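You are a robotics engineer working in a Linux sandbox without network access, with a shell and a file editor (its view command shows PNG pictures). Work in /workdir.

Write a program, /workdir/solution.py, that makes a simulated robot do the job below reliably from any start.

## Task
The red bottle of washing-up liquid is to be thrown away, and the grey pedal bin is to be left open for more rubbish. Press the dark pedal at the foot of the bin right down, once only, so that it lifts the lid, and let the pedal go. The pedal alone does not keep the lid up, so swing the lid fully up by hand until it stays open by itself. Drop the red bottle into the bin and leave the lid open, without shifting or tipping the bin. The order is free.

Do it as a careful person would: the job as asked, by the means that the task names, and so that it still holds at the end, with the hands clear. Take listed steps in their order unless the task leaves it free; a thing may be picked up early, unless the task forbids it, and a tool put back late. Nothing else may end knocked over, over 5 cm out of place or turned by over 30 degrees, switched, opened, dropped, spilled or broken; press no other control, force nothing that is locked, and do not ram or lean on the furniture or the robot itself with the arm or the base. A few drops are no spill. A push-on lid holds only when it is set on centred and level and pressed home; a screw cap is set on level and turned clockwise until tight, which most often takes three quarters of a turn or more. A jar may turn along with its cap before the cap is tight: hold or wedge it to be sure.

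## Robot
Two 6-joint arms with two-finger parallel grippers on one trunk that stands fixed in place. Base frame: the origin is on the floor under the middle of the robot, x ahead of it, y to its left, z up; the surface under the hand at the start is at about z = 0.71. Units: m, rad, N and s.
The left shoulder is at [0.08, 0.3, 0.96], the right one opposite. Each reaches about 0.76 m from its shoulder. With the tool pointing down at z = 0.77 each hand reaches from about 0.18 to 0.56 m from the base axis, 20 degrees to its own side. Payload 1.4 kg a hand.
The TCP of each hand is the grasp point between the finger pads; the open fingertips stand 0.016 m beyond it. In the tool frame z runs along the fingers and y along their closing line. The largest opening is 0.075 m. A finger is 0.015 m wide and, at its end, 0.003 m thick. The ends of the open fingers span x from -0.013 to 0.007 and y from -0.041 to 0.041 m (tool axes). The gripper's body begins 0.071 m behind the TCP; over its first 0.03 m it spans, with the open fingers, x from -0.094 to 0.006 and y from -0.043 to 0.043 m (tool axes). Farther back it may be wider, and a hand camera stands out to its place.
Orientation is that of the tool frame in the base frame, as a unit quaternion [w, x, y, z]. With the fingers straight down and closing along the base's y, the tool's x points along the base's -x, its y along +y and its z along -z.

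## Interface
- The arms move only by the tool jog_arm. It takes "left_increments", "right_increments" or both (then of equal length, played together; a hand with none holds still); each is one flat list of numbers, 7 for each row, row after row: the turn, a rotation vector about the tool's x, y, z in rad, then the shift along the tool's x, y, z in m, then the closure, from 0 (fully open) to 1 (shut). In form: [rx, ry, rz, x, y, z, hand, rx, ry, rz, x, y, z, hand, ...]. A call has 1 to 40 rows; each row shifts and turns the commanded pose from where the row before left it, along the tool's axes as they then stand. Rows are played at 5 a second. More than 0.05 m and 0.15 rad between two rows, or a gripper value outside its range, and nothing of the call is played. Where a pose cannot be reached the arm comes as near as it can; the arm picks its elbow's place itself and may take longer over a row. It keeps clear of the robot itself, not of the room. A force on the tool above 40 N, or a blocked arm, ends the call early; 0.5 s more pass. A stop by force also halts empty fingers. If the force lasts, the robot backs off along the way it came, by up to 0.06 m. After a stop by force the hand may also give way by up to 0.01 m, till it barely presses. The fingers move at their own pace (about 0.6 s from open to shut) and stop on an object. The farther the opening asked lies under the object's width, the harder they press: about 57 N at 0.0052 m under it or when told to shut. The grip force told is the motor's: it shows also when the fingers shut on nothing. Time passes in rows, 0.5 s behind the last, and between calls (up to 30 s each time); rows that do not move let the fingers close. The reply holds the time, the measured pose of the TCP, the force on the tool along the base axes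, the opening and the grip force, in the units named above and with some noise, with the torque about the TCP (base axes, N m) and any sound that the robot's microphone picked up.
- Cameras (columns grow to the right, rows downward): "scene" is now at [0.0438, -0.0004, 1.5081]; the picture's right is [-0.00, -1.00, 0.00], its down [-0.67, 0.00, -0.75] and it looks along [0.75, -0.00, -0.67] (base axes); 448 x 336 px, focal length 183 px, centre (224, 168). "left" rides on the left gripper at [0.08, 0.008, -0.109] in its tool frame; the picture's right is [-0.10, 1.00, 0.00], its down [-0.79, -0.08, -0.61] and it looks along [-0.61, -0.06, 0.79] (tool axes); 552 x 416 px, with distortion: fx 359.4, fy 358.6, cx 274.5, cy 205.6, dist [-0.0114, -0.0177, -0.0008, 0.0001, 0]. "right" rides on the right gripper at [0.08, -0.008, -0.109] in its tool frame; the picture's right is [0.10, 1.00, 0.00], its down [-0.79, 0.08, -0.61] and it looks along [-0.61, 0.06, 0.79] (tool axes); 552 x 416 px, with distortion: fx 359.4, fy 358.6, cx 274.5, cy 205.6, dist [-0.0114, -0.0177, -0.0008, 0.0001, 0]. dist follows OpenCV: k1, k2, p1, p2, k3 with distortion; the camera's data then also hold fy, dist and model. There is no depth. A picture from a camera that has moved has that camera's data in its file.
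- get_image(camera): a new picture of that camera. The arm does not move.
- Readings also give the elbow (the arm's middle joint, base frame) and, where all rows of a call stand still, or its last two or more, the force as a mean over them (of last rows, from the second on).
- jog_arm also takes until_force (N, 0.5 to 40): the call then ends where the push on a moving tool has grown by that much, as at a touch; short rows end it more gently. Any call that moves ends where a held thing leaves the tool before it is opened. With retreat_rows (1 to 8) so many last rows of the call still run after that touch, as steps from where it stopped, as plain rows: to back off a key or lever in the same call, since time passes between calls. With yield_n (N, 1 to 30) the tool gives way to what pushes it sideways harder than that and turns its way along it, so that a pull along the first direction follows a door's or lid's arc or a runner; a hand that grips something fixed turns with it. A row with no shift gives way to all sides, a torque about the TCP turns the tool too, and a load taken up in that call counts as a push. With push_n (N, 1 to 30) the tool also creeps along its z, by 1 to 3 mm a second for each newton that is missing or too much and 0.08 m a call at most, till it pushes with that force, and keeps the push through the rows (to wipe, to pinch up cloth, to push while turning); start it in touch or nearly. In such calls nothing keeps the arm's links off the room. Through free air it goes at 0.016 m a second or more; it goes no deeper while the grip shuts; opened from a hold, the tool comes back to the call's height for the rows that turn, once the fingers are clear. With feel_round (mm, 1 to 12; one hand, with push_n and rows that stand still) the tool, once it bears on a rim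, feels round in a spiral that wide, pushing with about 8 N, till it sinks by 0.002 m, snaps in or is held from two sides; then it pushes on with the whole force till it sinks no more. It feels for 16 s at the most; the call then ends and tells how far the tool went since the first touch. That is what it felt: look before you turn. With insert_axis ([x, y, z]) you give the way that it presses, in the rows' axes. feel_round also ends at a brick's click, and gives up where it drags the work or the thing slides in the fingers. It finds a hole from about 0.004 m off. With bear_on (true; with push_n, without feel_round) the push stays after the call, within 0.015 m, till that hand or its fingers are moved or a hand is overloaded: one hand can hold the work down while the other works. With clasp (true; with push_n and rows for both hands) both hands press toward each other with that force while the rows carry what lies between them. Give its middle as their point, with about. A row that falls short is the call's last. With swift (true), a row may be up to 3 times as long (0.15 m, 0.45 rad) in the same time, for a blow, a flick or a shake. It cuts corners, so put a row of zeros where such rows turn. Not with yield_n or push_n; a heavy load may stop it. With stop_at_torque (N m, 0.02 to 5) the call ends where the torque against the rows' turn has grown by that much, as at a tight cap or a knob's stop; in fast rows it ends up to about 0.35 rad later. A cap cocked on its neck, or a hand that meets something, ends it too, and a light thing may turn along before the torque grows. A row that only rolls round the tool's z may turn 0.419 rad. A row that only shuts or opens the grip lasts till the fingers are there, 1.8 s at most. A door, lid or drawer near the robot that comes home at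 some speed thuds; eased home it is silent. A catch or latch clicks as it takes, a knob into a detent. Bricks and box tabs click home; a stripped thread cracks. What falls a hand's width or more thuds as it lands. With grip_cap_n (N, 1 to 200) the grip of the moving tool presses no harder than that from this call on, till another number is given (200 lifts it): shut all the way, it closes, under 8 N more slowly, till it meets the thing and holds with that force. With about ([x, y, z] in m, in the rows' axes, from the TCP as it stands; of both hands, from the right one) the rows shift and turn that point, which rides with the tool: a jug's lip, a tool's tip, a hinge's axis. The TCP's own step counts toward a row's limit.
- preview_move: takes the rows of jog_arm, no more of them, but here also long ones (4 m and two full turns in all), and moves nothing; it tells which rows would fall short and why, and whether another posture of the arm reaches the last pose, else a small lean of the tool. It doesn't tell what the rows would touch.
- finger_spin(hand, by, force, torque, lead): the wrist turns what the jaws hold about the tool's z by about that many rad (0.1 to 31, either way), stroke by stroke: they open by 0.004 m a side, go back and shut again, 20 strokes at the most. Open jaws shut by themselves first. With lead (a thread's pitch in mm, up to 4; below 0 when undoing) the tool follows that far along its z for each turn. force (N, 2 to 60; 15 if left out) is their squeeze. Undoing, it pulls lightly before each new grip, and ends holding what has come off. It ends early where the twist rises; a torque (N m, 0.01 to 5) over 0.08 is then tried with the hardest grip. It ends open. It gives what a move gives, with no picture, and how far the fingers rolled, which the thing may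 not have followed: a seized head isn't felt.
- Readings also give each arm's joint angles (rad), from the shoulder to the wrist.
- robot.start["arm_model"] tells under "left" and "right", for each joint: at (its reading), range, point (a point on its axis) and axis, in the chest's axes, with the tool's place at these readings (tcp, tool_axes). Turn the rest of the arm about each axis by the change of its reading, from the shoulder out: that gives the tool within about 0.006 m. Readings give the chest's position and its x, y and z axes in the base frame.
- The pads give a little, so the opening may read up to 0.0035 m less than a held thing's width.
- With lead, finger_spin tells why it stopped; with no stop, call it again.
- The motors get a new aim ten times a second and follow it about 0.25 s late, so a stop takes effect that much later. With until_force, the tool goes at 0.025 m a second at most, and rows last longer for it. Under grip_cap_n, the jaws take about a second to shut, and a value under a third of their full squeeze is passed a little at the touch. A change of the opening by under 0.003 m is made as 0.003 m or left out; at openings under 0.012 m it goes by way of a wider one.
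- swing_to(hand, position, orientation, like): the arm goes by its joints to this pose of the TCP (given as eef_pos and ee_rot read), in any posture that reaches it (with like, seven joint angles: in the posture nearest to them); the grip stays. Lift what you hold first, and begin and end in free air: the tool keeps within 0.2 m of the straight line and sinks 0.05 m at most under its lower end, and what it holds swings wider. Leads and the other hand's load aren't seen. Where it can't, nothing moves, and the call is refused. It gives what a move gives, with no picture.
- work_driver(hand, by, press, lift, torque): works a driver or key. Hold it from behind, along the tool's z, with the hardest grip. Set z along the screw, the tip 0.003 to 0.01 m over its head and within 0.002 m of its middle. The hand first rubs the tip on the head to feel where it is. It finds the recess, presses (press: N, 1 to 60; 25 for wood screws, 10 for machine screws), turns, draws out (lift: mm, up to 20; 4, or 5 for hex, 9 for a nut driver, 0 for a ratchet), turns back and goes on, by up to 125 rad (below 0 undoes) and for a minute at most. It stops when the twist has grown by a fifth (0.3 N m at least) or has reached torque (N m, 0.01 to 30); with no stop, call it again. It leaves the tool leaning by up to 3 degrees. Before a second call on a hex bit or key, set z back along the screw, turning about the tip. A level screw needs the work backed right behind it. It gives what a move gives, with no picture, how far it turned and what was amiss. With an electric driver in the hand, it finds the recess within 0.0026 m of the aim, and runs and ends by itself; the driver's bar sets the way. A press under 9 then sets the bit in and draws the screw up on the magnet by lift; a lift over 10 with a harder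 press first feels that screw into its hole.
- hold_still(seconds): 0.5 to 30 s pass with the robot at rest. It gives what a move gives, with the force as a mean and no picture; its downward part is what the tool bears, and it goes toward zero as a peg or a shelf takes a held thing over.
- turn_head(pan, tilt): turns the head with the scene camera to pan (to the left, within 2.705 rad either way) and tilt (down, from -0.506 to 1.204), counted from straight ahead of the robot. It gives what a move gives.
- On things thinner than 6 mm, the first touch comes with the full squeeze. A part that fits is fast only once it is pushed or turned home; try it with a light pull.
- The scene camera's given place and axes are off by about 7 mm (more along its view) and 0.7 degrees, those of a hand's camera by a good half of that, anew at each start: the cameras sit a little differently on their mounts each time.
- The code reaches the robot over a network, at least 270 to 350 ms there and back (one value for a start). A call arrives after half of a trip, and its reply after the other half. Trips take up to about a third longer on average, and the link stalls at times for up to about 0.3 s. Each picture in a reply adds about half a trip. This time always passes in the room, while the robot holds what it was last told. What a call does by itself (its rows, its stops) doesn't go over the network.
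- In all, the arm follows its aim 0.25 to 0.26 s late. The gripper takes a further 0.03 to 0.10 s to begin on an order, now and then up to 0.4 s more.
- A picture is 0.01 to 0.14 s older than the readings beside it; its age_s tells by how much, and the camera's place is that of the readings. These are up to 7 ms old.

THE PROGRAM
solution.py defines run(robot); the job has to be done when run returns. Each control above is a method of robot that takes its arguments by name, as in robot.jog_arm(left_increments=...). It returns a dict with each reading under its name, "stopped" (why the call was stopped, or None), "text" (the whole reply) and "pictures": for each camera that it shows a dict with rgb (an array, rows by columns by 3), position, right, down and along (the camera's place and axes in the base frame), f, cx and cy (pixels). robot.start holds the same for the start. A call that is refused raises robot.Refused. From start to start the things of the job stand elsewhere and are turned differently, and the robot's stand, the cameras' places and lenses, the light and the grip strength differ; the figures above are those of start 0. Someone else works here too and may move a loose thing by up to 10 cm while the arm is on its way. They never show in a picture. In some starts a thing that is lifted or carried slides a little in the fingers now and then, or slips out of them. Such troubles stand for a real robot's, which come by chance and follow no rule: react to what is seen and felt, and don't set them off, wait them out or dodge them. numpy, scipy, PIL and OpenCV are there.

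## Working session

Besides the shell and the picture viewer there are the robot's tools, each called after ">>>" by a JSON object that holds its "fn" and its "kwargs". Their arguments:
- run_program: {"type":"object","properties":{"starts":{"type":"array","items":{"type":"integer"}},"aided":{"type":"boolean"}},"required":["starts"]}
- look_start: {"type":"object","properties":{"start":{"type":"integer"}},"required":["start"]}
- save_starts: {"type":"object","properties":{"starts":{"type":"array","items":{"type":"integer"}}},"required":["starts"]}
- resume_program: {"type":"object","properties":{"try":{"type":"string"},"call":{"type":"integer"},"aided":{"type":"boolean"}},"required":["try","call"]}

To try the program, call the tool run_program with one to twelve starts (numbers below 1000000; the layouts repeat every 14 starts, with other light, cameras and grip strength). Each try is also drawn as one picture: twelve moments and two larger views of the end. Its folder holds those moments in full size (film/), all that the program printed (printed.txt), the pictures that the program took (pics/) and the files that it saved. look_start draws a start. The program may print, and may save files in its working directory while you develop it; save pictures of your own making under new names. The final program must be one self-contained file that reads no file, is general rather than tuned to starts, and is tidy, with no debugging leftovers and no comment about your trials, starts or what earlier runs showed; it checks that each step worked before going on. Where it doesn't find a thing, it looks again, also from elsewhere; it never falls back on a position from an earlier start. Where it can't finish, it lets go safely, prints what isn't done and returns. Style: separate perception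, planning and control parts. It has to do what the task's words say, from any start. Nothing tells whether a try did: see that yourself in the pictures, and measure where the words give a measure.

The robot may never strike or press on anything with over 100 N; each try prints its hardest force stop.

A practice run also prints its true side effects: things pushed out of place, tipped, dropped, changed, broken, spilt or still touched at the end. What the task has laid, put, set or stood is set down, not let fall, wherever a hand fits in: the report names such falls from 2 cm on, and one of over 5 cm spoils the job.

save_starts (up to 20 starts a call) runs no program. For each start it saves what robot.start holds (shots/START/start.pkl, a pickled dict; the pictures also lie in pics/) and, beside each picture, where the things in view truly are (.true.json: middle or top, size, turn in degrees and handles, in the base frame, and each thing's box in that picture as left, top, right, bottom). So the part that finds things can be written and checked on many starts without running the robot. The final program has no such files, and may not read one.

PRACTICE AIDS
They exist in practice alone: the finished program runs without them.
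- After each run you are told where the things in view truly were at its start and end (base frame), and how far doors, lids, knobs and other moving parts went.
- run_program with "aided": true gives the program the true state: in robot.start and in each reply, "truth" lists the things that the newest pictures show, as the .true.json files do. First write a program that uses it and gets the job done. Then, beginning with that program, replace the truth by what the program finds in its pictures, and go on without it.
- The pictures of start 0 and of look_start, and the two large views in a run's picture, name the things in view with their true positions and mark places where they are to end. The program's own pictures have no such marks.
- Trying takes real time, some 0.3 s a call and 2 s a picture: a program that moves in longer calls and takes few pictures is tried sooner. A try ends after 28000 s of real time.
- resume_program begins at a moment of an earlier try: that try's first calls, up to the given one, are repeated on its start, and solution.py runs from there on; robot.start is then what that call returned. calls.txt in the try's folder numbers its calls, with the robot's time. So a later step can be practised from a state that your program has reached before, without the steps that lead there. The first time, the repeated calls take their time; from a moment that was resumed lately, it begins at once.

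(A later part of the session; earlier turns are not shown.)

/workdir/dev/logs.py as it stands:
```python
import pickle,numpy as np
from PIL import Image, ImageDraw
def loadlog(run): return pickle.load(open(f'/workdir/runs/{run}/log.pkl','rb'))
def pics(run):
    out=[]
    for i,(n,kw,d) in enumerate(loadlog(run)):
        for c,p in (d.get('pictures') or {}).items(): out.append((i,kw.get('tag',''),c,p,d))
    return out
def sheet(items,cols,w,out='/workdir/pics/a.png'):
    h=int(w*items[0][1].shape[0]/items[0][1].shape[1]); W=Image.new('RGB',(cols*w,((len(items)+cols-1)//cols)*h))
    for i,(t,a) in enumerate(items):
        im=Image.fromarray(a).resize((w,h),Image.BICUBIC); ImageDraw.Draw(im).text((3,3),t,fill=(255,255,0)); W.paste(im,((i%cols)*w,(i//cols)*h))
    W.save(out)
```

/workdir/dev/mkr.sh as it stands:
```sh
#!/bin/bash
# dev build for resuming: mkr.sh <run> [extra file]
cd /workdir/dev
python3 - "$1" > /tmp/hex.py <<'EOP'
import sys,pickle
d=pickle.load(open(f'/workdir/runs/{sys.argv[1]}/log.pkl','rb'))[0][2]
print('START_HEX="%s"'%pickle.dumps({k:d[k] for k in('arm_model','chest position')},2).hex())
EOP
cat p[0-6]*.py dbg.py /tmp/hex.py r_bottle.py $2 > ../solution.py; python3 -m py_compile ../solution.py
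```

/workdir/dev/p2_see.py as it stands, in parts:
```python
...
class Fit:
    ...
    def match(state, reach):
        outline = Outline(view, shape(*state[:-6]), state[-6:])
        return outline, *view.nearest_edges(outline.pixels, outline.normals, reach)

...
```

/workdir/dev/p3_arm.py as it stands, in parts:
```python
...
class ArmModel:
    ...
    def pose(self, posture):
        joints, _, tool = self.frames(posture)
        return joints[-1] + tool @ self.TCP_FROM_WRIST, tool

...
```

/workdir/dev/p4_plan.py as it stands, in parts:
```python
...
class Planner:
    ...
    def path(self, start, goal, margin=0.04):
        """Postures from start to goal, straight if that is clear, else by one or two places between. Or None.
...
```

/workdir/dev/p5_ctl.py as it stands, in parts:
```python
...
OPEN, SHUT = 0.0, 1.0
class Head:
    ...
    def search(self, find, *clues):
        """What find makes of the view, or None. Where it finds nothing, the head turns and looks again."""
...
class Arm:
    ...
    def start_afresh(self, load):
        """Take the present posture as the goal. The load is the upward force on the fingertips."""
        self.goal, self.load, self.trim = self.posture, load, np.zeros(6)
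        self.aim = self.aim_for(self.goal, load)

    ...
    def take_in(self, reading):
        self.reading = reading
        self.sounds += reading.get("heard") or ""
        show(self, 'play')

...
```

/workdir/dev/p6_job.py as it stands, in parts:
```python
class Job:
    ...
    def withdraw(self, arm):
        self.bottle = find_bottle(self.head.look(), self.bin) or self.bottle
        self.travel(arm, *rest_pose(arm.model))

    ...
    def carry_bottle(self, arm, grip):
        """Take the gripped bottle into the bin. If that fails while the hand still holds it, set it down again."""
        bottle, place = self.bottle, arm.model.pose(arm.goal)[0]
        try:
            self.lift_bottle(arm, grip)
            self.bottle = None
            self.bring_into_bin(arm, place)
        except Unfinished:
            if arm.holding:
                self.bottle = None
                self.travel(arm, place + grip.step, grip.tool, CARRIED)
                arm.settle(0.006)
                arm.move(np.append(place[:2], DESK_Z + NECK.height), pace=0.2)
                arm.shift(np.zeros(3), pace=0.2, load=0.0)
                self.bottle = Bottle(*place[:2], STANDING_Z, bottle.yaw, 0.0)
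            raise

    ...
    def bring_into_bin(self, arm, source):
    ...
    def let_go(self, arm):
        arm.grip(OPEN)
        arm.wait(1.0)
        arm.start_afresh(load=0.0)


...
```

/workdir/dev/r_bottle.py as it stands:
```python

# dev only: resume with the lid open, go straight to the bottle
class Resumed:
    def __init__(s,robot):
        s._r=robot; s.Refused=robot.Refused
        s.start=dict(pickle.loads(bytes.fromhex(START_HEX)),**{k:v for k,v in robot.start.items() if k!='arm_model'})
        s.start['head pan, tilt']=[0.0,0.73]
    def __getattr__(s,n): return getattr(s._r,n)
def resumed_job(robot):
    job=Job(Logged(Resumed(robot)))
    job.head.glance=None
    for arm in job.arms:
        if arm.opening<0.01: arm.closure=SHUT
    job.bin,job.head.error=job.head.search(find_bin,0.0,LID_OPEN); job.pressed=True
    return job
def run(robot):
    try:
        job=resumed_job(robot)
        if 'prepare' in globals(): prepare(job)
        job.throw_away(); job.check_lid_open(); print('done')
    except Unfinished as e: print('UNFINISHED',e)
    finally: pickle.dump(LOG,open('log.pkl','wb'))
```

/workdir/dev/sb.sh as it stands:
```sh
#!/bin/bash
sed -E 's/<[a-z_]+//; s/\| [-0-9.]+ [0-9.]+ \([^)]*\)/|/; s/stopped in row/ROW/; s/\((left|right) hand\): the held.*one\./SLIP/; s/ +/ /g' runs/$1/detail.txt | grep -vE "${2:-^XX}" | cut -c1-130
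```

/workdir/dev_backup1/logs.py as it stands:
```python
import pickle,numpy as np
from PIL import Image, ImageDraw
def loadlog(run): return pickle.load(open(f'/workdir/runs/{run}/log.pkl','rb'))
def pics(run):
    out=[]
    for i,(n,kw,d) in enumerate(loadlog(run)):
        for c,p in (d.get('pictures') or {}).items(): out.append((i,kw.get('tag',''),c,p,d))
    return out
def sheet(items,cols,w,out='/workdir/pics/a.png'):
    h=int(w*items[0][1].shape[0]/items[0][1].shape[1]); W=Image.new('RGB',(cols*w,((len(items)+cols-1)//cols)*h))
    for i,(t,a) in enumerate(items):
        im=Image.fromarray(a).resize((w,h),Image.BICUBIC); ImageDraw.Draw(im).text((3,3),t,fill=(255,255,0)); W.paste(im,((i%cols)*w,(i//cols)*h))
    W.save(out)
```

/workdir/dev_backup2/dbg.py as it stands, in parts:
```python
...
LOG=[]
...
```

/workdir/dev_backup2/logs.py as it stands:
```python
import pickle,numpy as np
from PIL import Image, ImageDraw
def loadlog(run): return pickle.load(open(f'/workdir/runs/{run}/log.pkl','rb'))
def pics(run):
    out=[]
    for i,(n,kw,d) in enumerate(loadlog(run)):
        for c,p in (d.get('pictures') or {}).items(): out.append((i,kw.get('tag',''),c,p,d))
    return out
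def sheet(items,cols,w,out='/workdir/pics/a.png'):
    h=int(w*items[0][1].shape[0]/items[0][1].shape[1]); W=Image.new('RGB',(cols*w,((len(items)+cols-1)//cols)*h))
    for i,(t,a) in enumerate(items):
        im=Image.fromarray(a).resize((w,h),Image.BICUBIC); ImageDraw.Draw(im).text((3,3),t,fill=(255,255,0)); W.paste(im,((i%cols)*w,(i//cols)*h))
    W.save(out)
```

```bash
cd /workdir && for r in 016_start56 016_start61 016_start63 016_start65 016_start68 015_start49; do echo == $r; dev/sb.sh $r | grep -E 'lift_bottle|bring_into|travel' | grep -vE 'w (7[45]|0) ' | sed -E "s/ off [-0-9,]+//; s/ F [-0-9,]+//; s/lift_bottle/lift/; s/bring_into_bin/bring/" | awk '{ $4=""; print }' | tail -19 | head -16; done
```

```text
== 016_start56
124 lift l  542,135,734 miss -2,2,1 L-2.8 w 30 | ('483,197,735', 90)
125 lift l  538,136,750 miss -4,2,10 L-2.8 w 30 | ('479,198,743', 86)
126 lift l  537,136,784 miss -9,4,1 L-5.4 w 30 | ('481,197,761', 75)
127 lift l  531,138,806 miss -9,4,4 L-5.7 w 30 | ('479,198,773', 68)
128 lift l  526,140,834 miss -9,4,1 L-6.8 w 30 | ('479,196,788', 58)
129 lift l  521,142,856 miss -10,4,4 L-7.1 w 30 | ('481,194,800', 49)
130 lift l  519,141,884 miss -13,7,1 L-8.1 w 30 | ('483,190,822', 44)
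131 lift l  513,142,910 miss -13,7,0 L-8.5 w 30 | ('478,191,848', 44)
132 lift l  507,144,935 miss -13,7,0 L-8.4 w 30 | ('472,192,873', 44)
133 lift l  502,145,960 miss -13,8,0 L-8.3 w 30 | ('466,193,898', 44)
134 lift l  496,146,986 miss -14,8,-1 L-8.3 w 30 | ('461,194,924', 44)
135 lift l  491,151,992 miss -8,4,-7 L-8.0 w 30 | ('445,188,931', 44)
136 travel l  534,129,1338 miss -4,5,-26 L-8.0 w 30 | ('558,140,1239', 9)
138 bring l  528,134,1317 miss 2,0,-5 L-8.0 w 30 | ('544,144,1214', 5)
139 bring l  525,-75,1333 miss 2,-10,-21 L-8.0 w 30 | ('549,-68,1228', 5)
140 bring l  525,-84,1320 miss 3,-2,-8 L-8.0 w 30 | ('545,-74,1215', 4)
== 016_start61
134 lift l  558,385,784 miss -12,-5,1 L-6.7 w 29 | ('512,306,762', 75)
135 lift l  553,385,810 miss -13,-6,0 L-6.8 w 29 | ('508,309,776', 66)
136 lift l  546,384,833 miss -12,-7,2 L-6.9 w 29 | ('503,313,789', 57)
137 lift l  539,383,858 miss -11,-7,2 L-7.3 w 29 | ('498,317,806', 51)
138 lift l  532,383,883 miss -10,-7,2 L-8.0 w 29 | ('491,317,832', 51)
139 lift l  527,382,909 miss -11,-7,1 L-8.5 w 29 | ('486,316,858', 51)
140 lift l  521,380,935 miss -11,-7,0 L-8.7 w 29 | ('483,324,872', 39)
141 lift l  515,379,960 miss -11,-7,0 L-8.6 w 29 | ('477,324,897', 39)
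142 lift l  507,378,984 miss -9,-6,1 L-8.5 w 29 | ('470,323,921', 39)
143 lift l  514,371,995 miss -16,1,-10 L-8.7 w 29 | ('446,366,931', 39)
144 travel l  553,220,1342 miss 3,2,-30 L-8.7 w 29 | ('575,224,1246', 19)
146 bring l  553,220,1322 miss 2,2,-10 L-8.7 w 29 | ('569,222,1224', 15)
147 bring l  554,222,1320 miss 2,0,-8 L-8.7 w 29 | ('568,223,1223', 14)
148 bring l  554,222,1320 miss 2,0,-8 L-8.7 w 29 | ('568,223,1223', 14)
149 bring l  554,222,1320 miss 1,0,-8 L-8.7 w 29 | ('568,223,1223', 14)
150 bring l  536,-73,1325 miss -4,-6,-13 L-8.7 w 29 | ('552,-81,1225', 15)
== 016_start63
76 lift l  618,345,736 miss -5,1,-1 L-2.8 w 30 | ('565,284,735', 90)
77 lift l  611,346,743 miss -4,1,17 L-2.8 w 30 | ('559,284,739', 88)
78 lift l  614,347,784 miss -13,-1,1 L-6.2 w 30 | ('563,288,761', 76)
79 lift l  609,347,812 miss -15,-1,-2 L-6.3 w 30 | ('560,292,774', 67)
80 lift l  601,347,829 miss -12,-2,6 L-5.9 w 30 | ('554,295,783', 61)
81 lift l  595,346,859 miss -12,-1,1 L-7.1 w 30 | ('553,304,799', 50)
82 lift l  589,347,882 miss -13,-3,3 L-7.3 w 30 | ('554,314,811', 39)
83 lift l  584,346,908 miss -14,-3,2 L-8.0 w 30 | ('558,331,824', 24)
84 lift l  578,345,934 miss -14,-2,1 L-8.4 w 30 | ('551,331,850', 23)
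85 lift l  573,344,964 miss -14,-2,-4 L-8.7 w 30 | ('545,331,880', 23)
86 lift l  567,342,999 miss -15,0,-14 L-7.7 w 30 | ('538,331,914', 22)
87 lift l  560,341,977 miss -7,1,8 L-4.3 w 30 | ('531,343,893', 24)
88 travel l  612,201,1281 miss -9,-1,31 L-4.3 w 30 | ('660,203,1189', 25)
90 bring l  603,200,1314 miss 0,1,-2 L-4.3 w 30 | ('652,200,1222', 25)
91 bring l  518,-88,1331 miss 7,-7,-19 L-4.3 w 30 | ('560,-108,1238', 24)
92 bring l  525,-97,1312 miss 0,1,0 L-4.3 w 30 | ('564,-114,1218', 22)
== 016_start65
103 lift l  192,313,959 miss 20,-1,1 L-15.9 w 30 | ('240,284,884', 29)
104 lift l  184,313,986 miss 23,0,-1 L-17.0 w 30 | ('231,284,911', 29)
105 lift l  194,307,985 miss 13,6,0 L-16.0 w 30 | ('248,293,911', 30)
106 travel l  369,254,1092 miss 8,-87,220 L-16.0 w 30 | ('455,225,1074', 79)
107 travel l  342,163,1399 miss 35,4,-87 L-16.0 w 30 | ('384,122,1461', 144)
109 bring l  368,166,1372 miss 9,1,-60 L-16.0 w 30 | ('417,125,1429', 138)
110 bring l  373,167,1368 miss 4,-1,-56 L-16.0 w 30 | ('424,128,1425', 137)
111 bring l  373,168,1369 miss 4,-2,-57 L-16.0 w 30 | ('424,128,1425', 137)
112 bring l  374,168,1368 miss 3,-2,-56 L-16.0 w 30 | ('425,128,1425', 137)
113 bring l  535,-46,1391 miss 2,-31,-79 L-16.0 w 30 | ('574,-96,1448', 139)
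114 bring l  523,-66,1391 miss 14,-10,-79 L-16.0 w 30 | ('559,-120,1447', 139)
115 bring l  523,-66,1391 miss 14,-11,-79 L-16.0 w 30 | ('561,-118,1447', 139)
116 bring l  523,-67,1390 miss 14,-10,-78 L-16.0 w 30 | ('561,-118,1446', 139)
117 bring l  527,-68,1385 miss 10,-9,-73 L-16.0 w 30 | ('564,-120,1441', 139)
118 bring l  557,-89,1266 miss -5,0,-74 L-16.0 w 30 | ('605,-150,1306', 125)
119 bring l  561,-93,1234 miss -8,4,-42 L-16.0 w 30 | ('611,-155,1270', 121)
== 016_start68
107 lift l  538,129,951 miss -10,8,-16 L-7.3 w 30 | ('536,153,871', 20)
108 lift l  527,132,933 miss -5,7,27 L-3.5 w 30 | ('520,157,852', 24)
109 lift l  531,130,965 miss -15,11,20 L-10.1 w 30 | ('530,150,894', 18)
110 lift l  536,134,995 miss -20,7,-10 L-15.3 w 30 | ('531,149,916', 16)
111 travel l  546,137,1403 miss 30,-7,-91 L-15.3 w 30 | ('568,139,1343', 22)
113 bring l  522,146,1430 miss 54,-16,-118 L-15.3 w 30 | ('542,148,1369', 22)
114 bring l  522,146,1430 miss 54,-16,-118 L-15.3 w 30 | ('540,149,1369', 20)
115 bring l  514,153,1439 miss 62,-23,-127 L-15.3 w 30 | ('533,156,1378', 20)
116 bring l  514,153,1439 miss 62,-23,-127 L-15.3 w 30 | ('532,157,1378', 20)
117 bring l  468,-39,1438 miss 44,-47,-126 L-15.3 w 30 | ('483,-49,1375', 20)
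118 bring l  501,-81,1365 miss 10,-5,-53 L-15.3 w 30 | ('502,-76,1295', 4)
119 bring l  508,-87,1345 miss 4,0,-33 L-15.3 w 30 | ('506,-79,1275', 1)
120 bring l  508,-87,1345 miss 4,0,-33 L-15.3 w 30 | ('506,-79,1275', 1)
121 bring l  508,-87,1345 miss 4,0,-33 L-15.3 w 30 | ('506,-79,1275', 1)
122 bring l  515,-90,1296 miss 4,-3,-114 L-15.3 w 30 | ('505,-76,1227', 8)
123 bring l  510,-82,1295 miss 9,-11,-113 L-15.3 w 30 | ('499,-68,1226', 10)
== 015_start49
34 lift l  505,156,731 miss 1,1,4 L-2.8 w 32 | ('457,216,735', 90)
35 lift l  501,158,753 miss 0,1,7 L-2.8 w 32 | ('453,217,748', 83)
36 lift l  498,158,784 miss -4,3,1 L-4.9 w 31 | ('452,217,766', 72)
37 lift l  493,159,809 miss -4,3,1 L-5.2 w 30 | ('449,215,781', 63)
38 lift l  486,162,834 miss -3,2,1 L-5.4 w 29 | ('445,214,795', 53)
39 lift l  483,161,856 miss -6,5,4 L-5.8 w 28 | ('445,208,806', 43)
40 lift l  478,161,882 miss -6,7,3 L-7.2 w 28 | ('443,204,827', 38)
41 lift l  474,160,912 miss -8,9,-2 L-8.2 w 28 | ('440,203,856', 36)
42 lift l  467,163,935 miss -7,8,0 L-7.7 w 28 | ('433,205,880', 36)
43 lift l  461,165,959 miss -7,8,1 L-7.7 w 28 | ('427,206,903', 36)
44 lift l  456,166,985 miss -7,9,0 L-8.0 w 28 | ('422,208,929', 36)
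45 lift l  458,172,987 miss -9,3,-2 L-8.2 w 28 | ('412,196,931', 36)
46 travel l  511,153,1333 miss -2,8,-21 L-8.2 w 28 | ('534,155,1235', 20)
48 bring l  509,163,1322 miss 0,-2,-10 L-8.2 w 28 | ('528,163,1223', 17)
49 bring l  510,162,1310 miss -1,0,2 L-8.2 w 28 | ('526,164,1211', 16)
50 bring l  531,-67,1317 miss 0,-9,-5 L-8.2 w 28 | ('547,-68,1217', 16)
```

```bash
cd /workdir && cp -r dev dev_backup3 && cat > dev/r_hang.py <<'EOF'

# dev only: resumed with the bottle lifted; try a light grip
def run(robot):
    try:
        job=resumed_job(robot); arm=job.arms[0]; arm.closure=SHUT
        arm.start_afresh(-6.0)
        arm.take_in(arm.robot.jog_arm(left_increments=[0,0,0,0,0,0,1.0]*3,grip_cap_n=CAP))
        print(arm.reading['left_finger_force'],arm.reading['text'][-300:])
        job.bring_into_bin(arm,arm.pose[0]); print(arm.reading['left_finger_force'])
        job.let_go(arm); job.withdraw(arm)
    except Unfinished as e: print('UNFINISHED',e)
    finally: pickle.dump(LOG,open('log.pkl','wb'))
CAP=20
EOF
dev/mkr.sh 016_start65 r_hang.py; sed -n '104,108p' runs/016_start65/calls.txt | cut -c1-150; grep -n '^105 \|^104 ' runs/016_start65/detail.txt | cut -c1-60
```

```text
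104 216.0 s jog_arm
105 218.8 s jog_arm
106 224.4 s jog_arm
107 230.2 s jog_arm
108 230.6 s get_image
103:104 lift_bottle<carry_bottle l 216.0 184,313,986 miss 23
104:105 lift_bottle<carry_bottle l 218.8 194,307,985 miss 13
```

>>> {"fn": "resume_program", "kwargs": {"try": "016_start65", "call": 105, "aided": true}}

```text
start 65: the program ran to its end; ended at 257 s after 12 calls; force stops 0; side effects: none; picture: runs/017_start65/film.png
truly, at the start (base frame, m): pedal middle [0.4, -0.1, 0.749], turned to -0.0 degrees (shut 0.0, open 6.0); pedal bin lid middle [0.549, -0.1, 1.073], turned to -0.0 degrees (shut 0.0, open 94.0); washing-up liquid middle [0.436, 0.21, 0.822], turned 50.0 degrees; pedal bin middle [0.55, -0.1, 0.882], turned -90.0 degrees; black tin lid middle [0.558, -0.385, 0.727], turned -90.0 degrees; black polish tin middle [0.558, -0.385, 0.719], turned -90.0 degrees; nail brush middle [0.56, -0.495, 0.727], turned -102.0 degrees; right desk drawer middle [0.411, -0.49, 0.615], slid to 0.0 (shut 0.0, open 0.26); sticker middle [0.712, -0.23, 0.71], turned -80.0 degrees; sponge middle [0.558, -0.615, 0.726]; left desk drawer middle [0.411, 0.01, 0.615], slid to 0.0 (shut 0.0, open 0.26); right trainer middle [0.762, 0.139, 0.758], turned -29.0 degrees
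truly, at the end (base frame, m): pedal middle [0.4, -0.1, 0.749], turned to -0.0 degrees (shut 0.0, open 6.0); pedal bin lid middle [0.698, -0.1, 1.184], turned to 94.0 degrees (shut 0.0, open 94.0); washing-up liquid middle [0.549, -0.102, 0.759], turned 112.0 degrees; pedal bin middle [0.55, -0.1, 0.882], turned -90.0 degrees; black tin lid middle [0.558, -0.385, 0.727], turned -90.0 degrees; black polish tin middle [0.558, -0.385, 0.719], turned -90.0 degrees; nail brush middle [0.56, -0.495, 0.727], turned -102.0 degrees; right desk drawer middle [0.411, -0.49, 0.615], slid to 0.0 (shut 0.0, open 0.26)
truly, parts that move: pedal turns from 0 (shut) to 6 (open) degrees: -0 at the start, -0 to 6.5 on the way, -0 at the end; pedal bin lid turns from 0 (shut) to 94 (open) degrees: -0 at the start, -0 to 94 on the way, 94 at the end; right desk drawer slides from 0 (shut) to 260 (open) mm: 0 at the start, 0 to 0 on the way, 0 at the end; left desk drawer slides from 0 (shut) to 260 (open) mm: 0 at the start, 0 to 0 on the way, 0 at the end
21.1 oint angles: [-0.134, -0.23, 0.0, 2.012, 1.178, 1.55, -0.136]
right_elbow: [0.0198, -0.2949, 1.2169]
left joints allow a turn about the tool's z of: [2.269, -2.269]
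chest position: [-0.0, -0.0, 0.96]
chest axes: [[1.0, 0.0, 0.0], [0.0, 1.0, -0.0001], [0.0, 0.0001, 1.0]]
head pan, tilt: [0.002, 0.73]
20.6
```

```bash
cd /workdir && dev/sb.sh 017_start65
```

```text
 2 bin [ 0.561 -0.095 0.737] 214 [0.57 0.91 0.77 0.81 0.87 0.87] [-0. -0. 2.3 0.1 -0.2 -0. ]
3 l 224.4 205,292,988 miss -2,0,-1 off 0,0,0 L-6.0 F -1,0,-6 w 30 | ('237,290,905', 19) 
4 travel l 233.4 336,130,1306 miss -1,0,5 off 0,0,0 L-6.0 F 1,0,-7 w 30 | ('391,103,1225', 30) 
 5 bin [ 0.562 -0.095 0.799] 203 [0.91 0.76 0.82 0.8 0.62] [-0. -0. 2.5 0.1 -0.2 -0. ]
6 bring_into_bin l 240.9 534,-69,1338 miss 4,-8,-26 off 0,0,0 L-6.0 F -8,8,-14 w 30 | ('574,-92,1246', 15) 
7 bring_into_bin l 242.6 538,-76,1314 miss 0,-1,-2 off 0,0,0 L-6.0 F 4,-3,2 w 30 | ('572,-97,1219', 11) 
8 bring_into_bin l 245.8 555,-88,1195 miss -2,-1,-3 off 0,0,0 L-6.0 F 2,-1,-3 w 30 | ('572,-99,1095', 1) 
9 let_go l 247.2 556,-90,1246 miss -2,1,-54 off 0,0,0 L-6.0 F 2,-3,0 w 75 | ('524,-99,825', 48) thud
10 let_go l 249.2 556,-90,1246 miss -2,0,-54 off 0,0,0 L-6.0 F 3,-3,1 w 75 | ('549,-102,759', 90) 
 bottle None
12 travel l 256.5 275,328,979 miss -5,2,1 off 0,0,0 L0.0 F 0,-2,-2 w 75 | ('549,-102,759', 90) 
```

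```bash
cd /workdir && for r in runs/010_* runs/013_*; do python3 - $r <<'EOF'
import sys,re
L=[l for l in open(sys.argv[1]+'/detail.txt') if re.match(r'\d',l)]
lift=[l for l in L if 'lift_bottle' in l or 'carry' in l.split()[1][:5]]
out=[]
idx=[i for i,l in enumerate(L) if 'travel<bring' in l or 'travel<carry' in l]
if idx:
    i=idx[-1]
    f=lambda l:(re.search(r'miss (\S+)',l).group(1),re.search(r' L(\S+)',l).group(1),re.search(r' F (\S+)',l).group(1))
    j=i
    while 'travel' in L[j]: j-=1
    print(sys.argv[1][5:],L[j].split()[2],'lift',f(L[j]),'beside',f(L[i]))
EOF
done
```

```text
010_start28 l lift ('-6,1,0', '-5.9', '1,-1,-9') beside ('-3,1,1', '-5.9', '-1,-2,-9')
010_start29 l lift ('-7,2,-1', '-5.4', '-1,0,-8') beside ('-5,0,7', '-5.3', '-1,2,-9')
010_start30 l lift ('0,0,1', '-4.8', '0,0,-9') beside ('-3,4,11', '-4.9', '-1,1,-11')
010_start31 l lift ('-7,-1,3', '-6.6', '-4,0,-9') beside ('1,1,-7', '-6.8', '1,1,-5')
010_start32 l lift ('-6,2,-2', '-5.6', '0,0,-9') beside ('-4,0,9', '-5.4', '0,0,-7')
010_start33 l lift ('-1,1,0', '-5.0', '0,-1,-9') beside ('-3,2,9', '-5.0', '3,0,-4')
010_start34 l lift ('-3,7,-9', '-6.6', '-3,1,-7') beside ('-6,0,10', '-5.9', '2,0,-7')
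010_start35 l lift ('-5,1,0', '-5.7', '4,-1,-8') beside ('-5,3,9', '-5.6', '0,0,-9')
010_start36 l lift ('-1,1,-1', '-5.1', '0,1,-8') beside ('-5,3,11', '-5.1', '1,1,-7')
010_start37 l lift ('-4,1,0', '-5.2', '3,-1,-8') beside ('-2,1,6', '-5.2', '0,0,-10')
010_start38 l lift ('-3,0,0', '-5.9', '2,0,-9') beside ('-2,-1,0', '-5.9', '2,-1,-3')
010_start39 l lift ('0,0,1', '-4.6', '0,1,-10') beside ('-4,2,16', '-4.7', '0,1,-10')
013_start40 l lift ('-4,-1,0', '-5.5', '-2,-1,-11') beside ('-5,-1,8', '-5.5', '0,1,-9')
013_start41 l lift ('-4,1,1', '-5.0', '-1,1,-8') beside ('-6,-1,9', '-5.1', '2,0,-6')
013_start42 l lift ('-3,0,1', '-5.3', '1,0,-7') beside ('-3,1,7', '-5.4', '2,0,-6')
013_start43 l lift ('-5,2,0', '-5.4', '-2,2,-10') beside ('-4,0,12', '-5.4', '0,0,-9')
013_start44 l lift ('1,0,0', '-4.8', '0,0,-12') beside ('-4,1,14', '-4.8', '0,-1,-7')
013_start45 l lift ('-6,-1,-21', '-6.4', '4,-1,-3') beside ('-5,0,20', '-4.9', '1,1,-7')
013_start46 l lift ('-3,1,0', '-5.6', '1,-1,-7') beside ('-4,0,10', '-5.5', '2,-1,-5')
013_start47 l lift ('-6,1,0', '-6.3', '-1,0,-8') beside ('-1,0,-1', '-6.3', '-1,2,-10')
013_start48 l lift ('-1,6,-8', '-5.6', '-3,2,-5') beside ('-4,0,22', '-5.0', '16,-6,3')
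013_start50 l lift ('1,0,0', '-4.5', '4,-1,-9') beside ('-5,0,16', '-4.5', '-4,2,-13')
013_start51 l lift ('-4,0,0', '-5.2', '0,0,-8') beside ('-2,0,8', '-5.2', '3,-1,-5')
```

```bash
cd /workdir && python3 - <<'EOF'
import sys; sys.path.insert(0,'dev')
from logs import *
from scipy.spatial.transform import Rotation as R
L=loadlog('016_start60')
for i,(n,kw,d) in enumerate(L):
    if n=='jog_arm' and kw['tag'].startswith('grip_bottle') and d['left_finger_force']>20:
        w,x,y,z=d['left_ee_rot']; M=R.from_quat([x,y,z,w]).as_matrix()
        print(i,d['left_width'],d['left_eef_pos'],'z',M[:,2].round(2),'x',M[:,0].round(2))
P={i:p for i,t,c,p,d in pics('016_start60')}
print(sorted(P))
sheet([(str(i),P[i]['rgb']) for i in (112,114)],2,552)
EOF
```

```text
77 0.0745 [0.3939, 0.182, 0.7452] z [ 0.18 -0.14 -0.97] x [-0.9   0.38 -0.22]
99 0.0629 [0.3142, 0.2092, 0.7253] z [ 0.15 -0.04 -0.99] x [-0.98  0.13 -0.15]
116 0.0435 [0.2866, 0.2101, 0.7265] z [-0.03 -0.05 -1.  ] x [-0.99  0.1   0.03]
133 0.0467 [0.2905, 0.2105, 0.7258] z [-0.   -0.02 -1.  ] x [-1.   0.1  0. ]
150 0.0416 [0.2902, 0.2126, 0.7297] z [ 0.05 -0.15 -0.99] x [-0.99  0.09 -0.06]
168 0.0397 [0.2886, 0.2158, 0.7278] z [ 0.05 -0.13 -0.99] x [-0.99  0.1  -0.06]
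185 0.0405 [0.2898, 0.2177, 0.7275] z [ 0.06 -0.07 -1.  ] x [-0.99  0.13 -0.07]
202 0.04 [0.2909, 0.2197, 0.728] z [ 0.07 -0.08 -0.99] x [-0.99  0.15 -0.08]
219 0.0389 [0.2915, 0.2228, 0.728] z [ 0.07 -0.12 -0.99] x [-0.98  0.16 -0.09]
[0, 3, 4, 6, 8, 9, 19, 23, 34, 39, 43, 44, 47, 49, 50, 53, 61, 63, 64, 67, 69, 71, 82, 84, 87, 89, 91, 93, 103, 105, 108, 110, 112, 114, 120, 122, 125, 127, 129, 131, 137, 139, 142, 144, 146, 148, 154, 156, 159, 161, 163, 165, 172, 174, 177, 179, 181, 183, 189, 191, 194, 196, 198, 200, 206, 208, 211, 213, 215, 217, 238, 240, 241, 243]
```

View /workdir/pics/a.png

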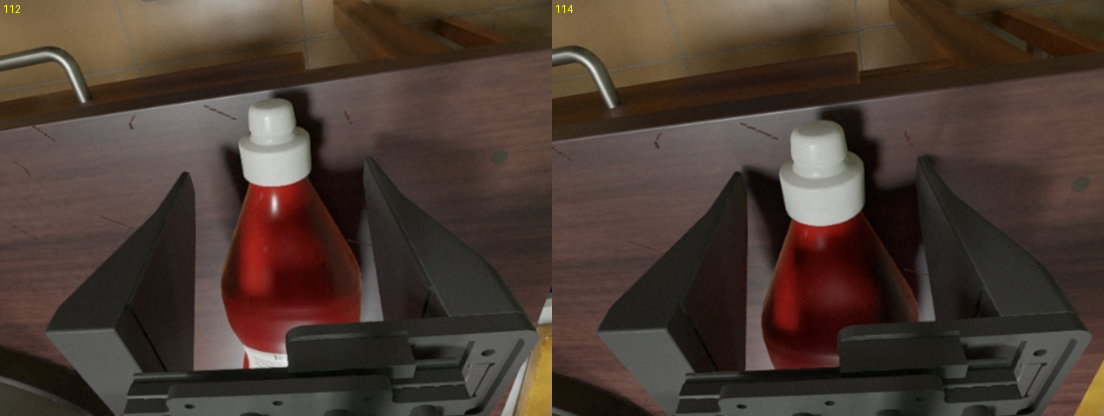

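```bash
cd /workdir && cat runs/016_start58/printed.txt; dev/sb.sh 016_start58 | tail -22 | cut -c1-120; python3 - <<'EOF'
import sys; sys.path.insert(0,'dev')
from logs import *
P=pics('016_start58')
print([(i,t,c) for i,t,c,p,d in P][-12:])
S=[(str(i),p['rgb']) for i,t,c,p,d in P if c=='scene']
H=[(str(i),p['rgb']) for i,t,c,p,d in P if c!='scene']
sheet([S[-1],H[-1]],2,600)
EOF
```

```text
topple 1
lies ([0.55, 0.108, 0.779], 109.0, 64)
Trouble with the bottle: it is not where it was seen.
Trouble with the bottle: it is not where it was seen.
Trouble with the bottle: it is not where it was seen.
Trouble with the bottle: it is not where it was seen.
Trouble with the bottle: it is not where it was seen.
Trouble with the bottle: it is not where it was seen.
Trouble with the bottle: it is not where it was seen.
Trouble with the bottle: it is not where it was seen.
Trouble with the bottle: it is not where it was seen.
Trouble with the bottle: it is not where it was seen.
Not done: the bottle is not known to be in the bin. The reason: the bottle could not be brought into the bin.
 135 bottle [ 0.667 0.14 0.736 17.475 86.523] 25 [0.16 0.69 0.56 0.73] [-0. 0. 3. 0.2 -0. 0. ]
136 grip_bottle l 303.2 271,329,977 miss -1,1,3 off 3,8,4 L0.0 F 2,0,2 w 75 | ('550,108,779', 64) 
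137 travel l 307.3 497,88,823 miss 2,-1,1 off 0,8,4 L0.0 F -5,3,1 w 75 | ('550,108,779', 64) 
 138 cap [ 0.659 0.132 0.738 16.291 89.638] 52 [0. 0.21 0.27 0.69] [-4.9 4.8 -7.5 0.2 -2.6 -0.9]
139 let_go l 310.3 497,88,823 miss 2,-1,1 off 0,8,4 L0.0 F -4,3,0 w 75 | ('550,108,779', 64) 
140 let_go l 312.2 497,88,823 miss 2,-1,1 off 0,8,4 L0.0 F -4,3,1 w 75 | ('550,108,779', 64) 
141 back_off l 315.5 471,79,926 miss 0,1,13 off 0,8,4 L0.0 F 1,-1,-2 w 75 | ('550,108,779', 64) 
 142 bottle [ 0.666 0.151 0.735 21.937 85.984] 20 [0.14 0.31 0.51 0.61] [ 0. 0. 3. 0.2 -0. 0. ]
143 travel l 320.7 273,327,977 miss -3,3,3 off 3,8,4 L0.0 F 3,-1,2 w 75 | ('550,108,779', 64) 
 144 bottle [ 0.663 0.147 0.735 20.344 86.863] 24 [0.21 0.66 0.53 0.71] [-0. 0. 3. 0.2 -0. 0. ]
145 grip_bottle l 323.9 273,327,977 miss -3,3,3 off 3,8,4 L0.0 F 3,-1,0 w 75 | ('550,108,779', 64) 
146 travel l 328.0 497,87,823 miss 1,-1,1 off -1,8,4 L0.0 F -8,5,0 w 75 | ('550,108,779', 64) 
 147 cap [ 0.65 0.155 0.737 19.547 89.717] 52 [0. 0.13 0.28 0.69] [-3.6 -0.1 -7.9 4.4 -0.7 -3.1]
148 let_go l 331.0 498,86,823 miss 0,0,0 off -1,8,4 L0.0 F -6,3,0 w 75 | ('550,108,779', 64) 
149 let_go l 332.9 498,86,823 miss 0,0,0 off -1,8,4 L0.0 F -5,3,0 w 75 | ('550,108,779', 64) 
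150 back_off l 336.2 472,75,925 miss 0,1,14 off -1,8,4 L0.0 F 0,0,-2 w 75 | ('550,108,779', 64) 
 151 bottle [ 0.517 0.095 0.912 58.261 -0.856] 20 [0.31 0.41 0.56 0.71] [ 0. 0. 3.1 0.2 -0. 0. ]
152 travel l 341.7 271,327,978 miss -1,3,2 off 3,8,4 L0.0 F 2,-1,2 w 75 | ('550,108,779', 64) 
 153 bottle [ 0.664 0.147 0.736 20.103 86.33 ] 24 [0.2 0.68 0.56 0.71] [ 0. 0. 3. 0.2 -0. 0. ]
154 travel l 344.9 271,327,977 miss -1,3,3 off 3,8,4 L0.0 F 1,0,0 w 75 | ('550,108,779', 64) 
 155 bottle [ 0.665 0.146 0.735 19.721 86.953] 24 [0.19 0.66 0.55 0.71] [-0. 0. 3. 0.2 -0. 0. ]
156 travel r 348.1 270,-330,981 miss 0,0,-1 off 0,0,0 L0.0 F 0,-1,-1 w 0 | ('550,108,779', 64) 
[(124, 'withdraw<throw_away', 'scene'), (126, 'search_bottle<throw_away', 'scene'), (129, 'grip_bottle<throw_away', 'left'), (133, 'withdraw<throw_away', 'scene'), (135, 'search_bottle<throw_away', 'scene'), (138, 'grip_bottle<throw_away', 'left'), (142, 'withdraw<throw_away', 'scene'), (144, 'search_bottle<throw_away', 'scene'), (147, 'grip_bottle<throw_away', 'left'), (151, 'withdraw<throw_away', 'scene'), (153, 'withdraw<stand_down', 'scene'), (155, 'withdraw<stand_down', 'scene')]
```

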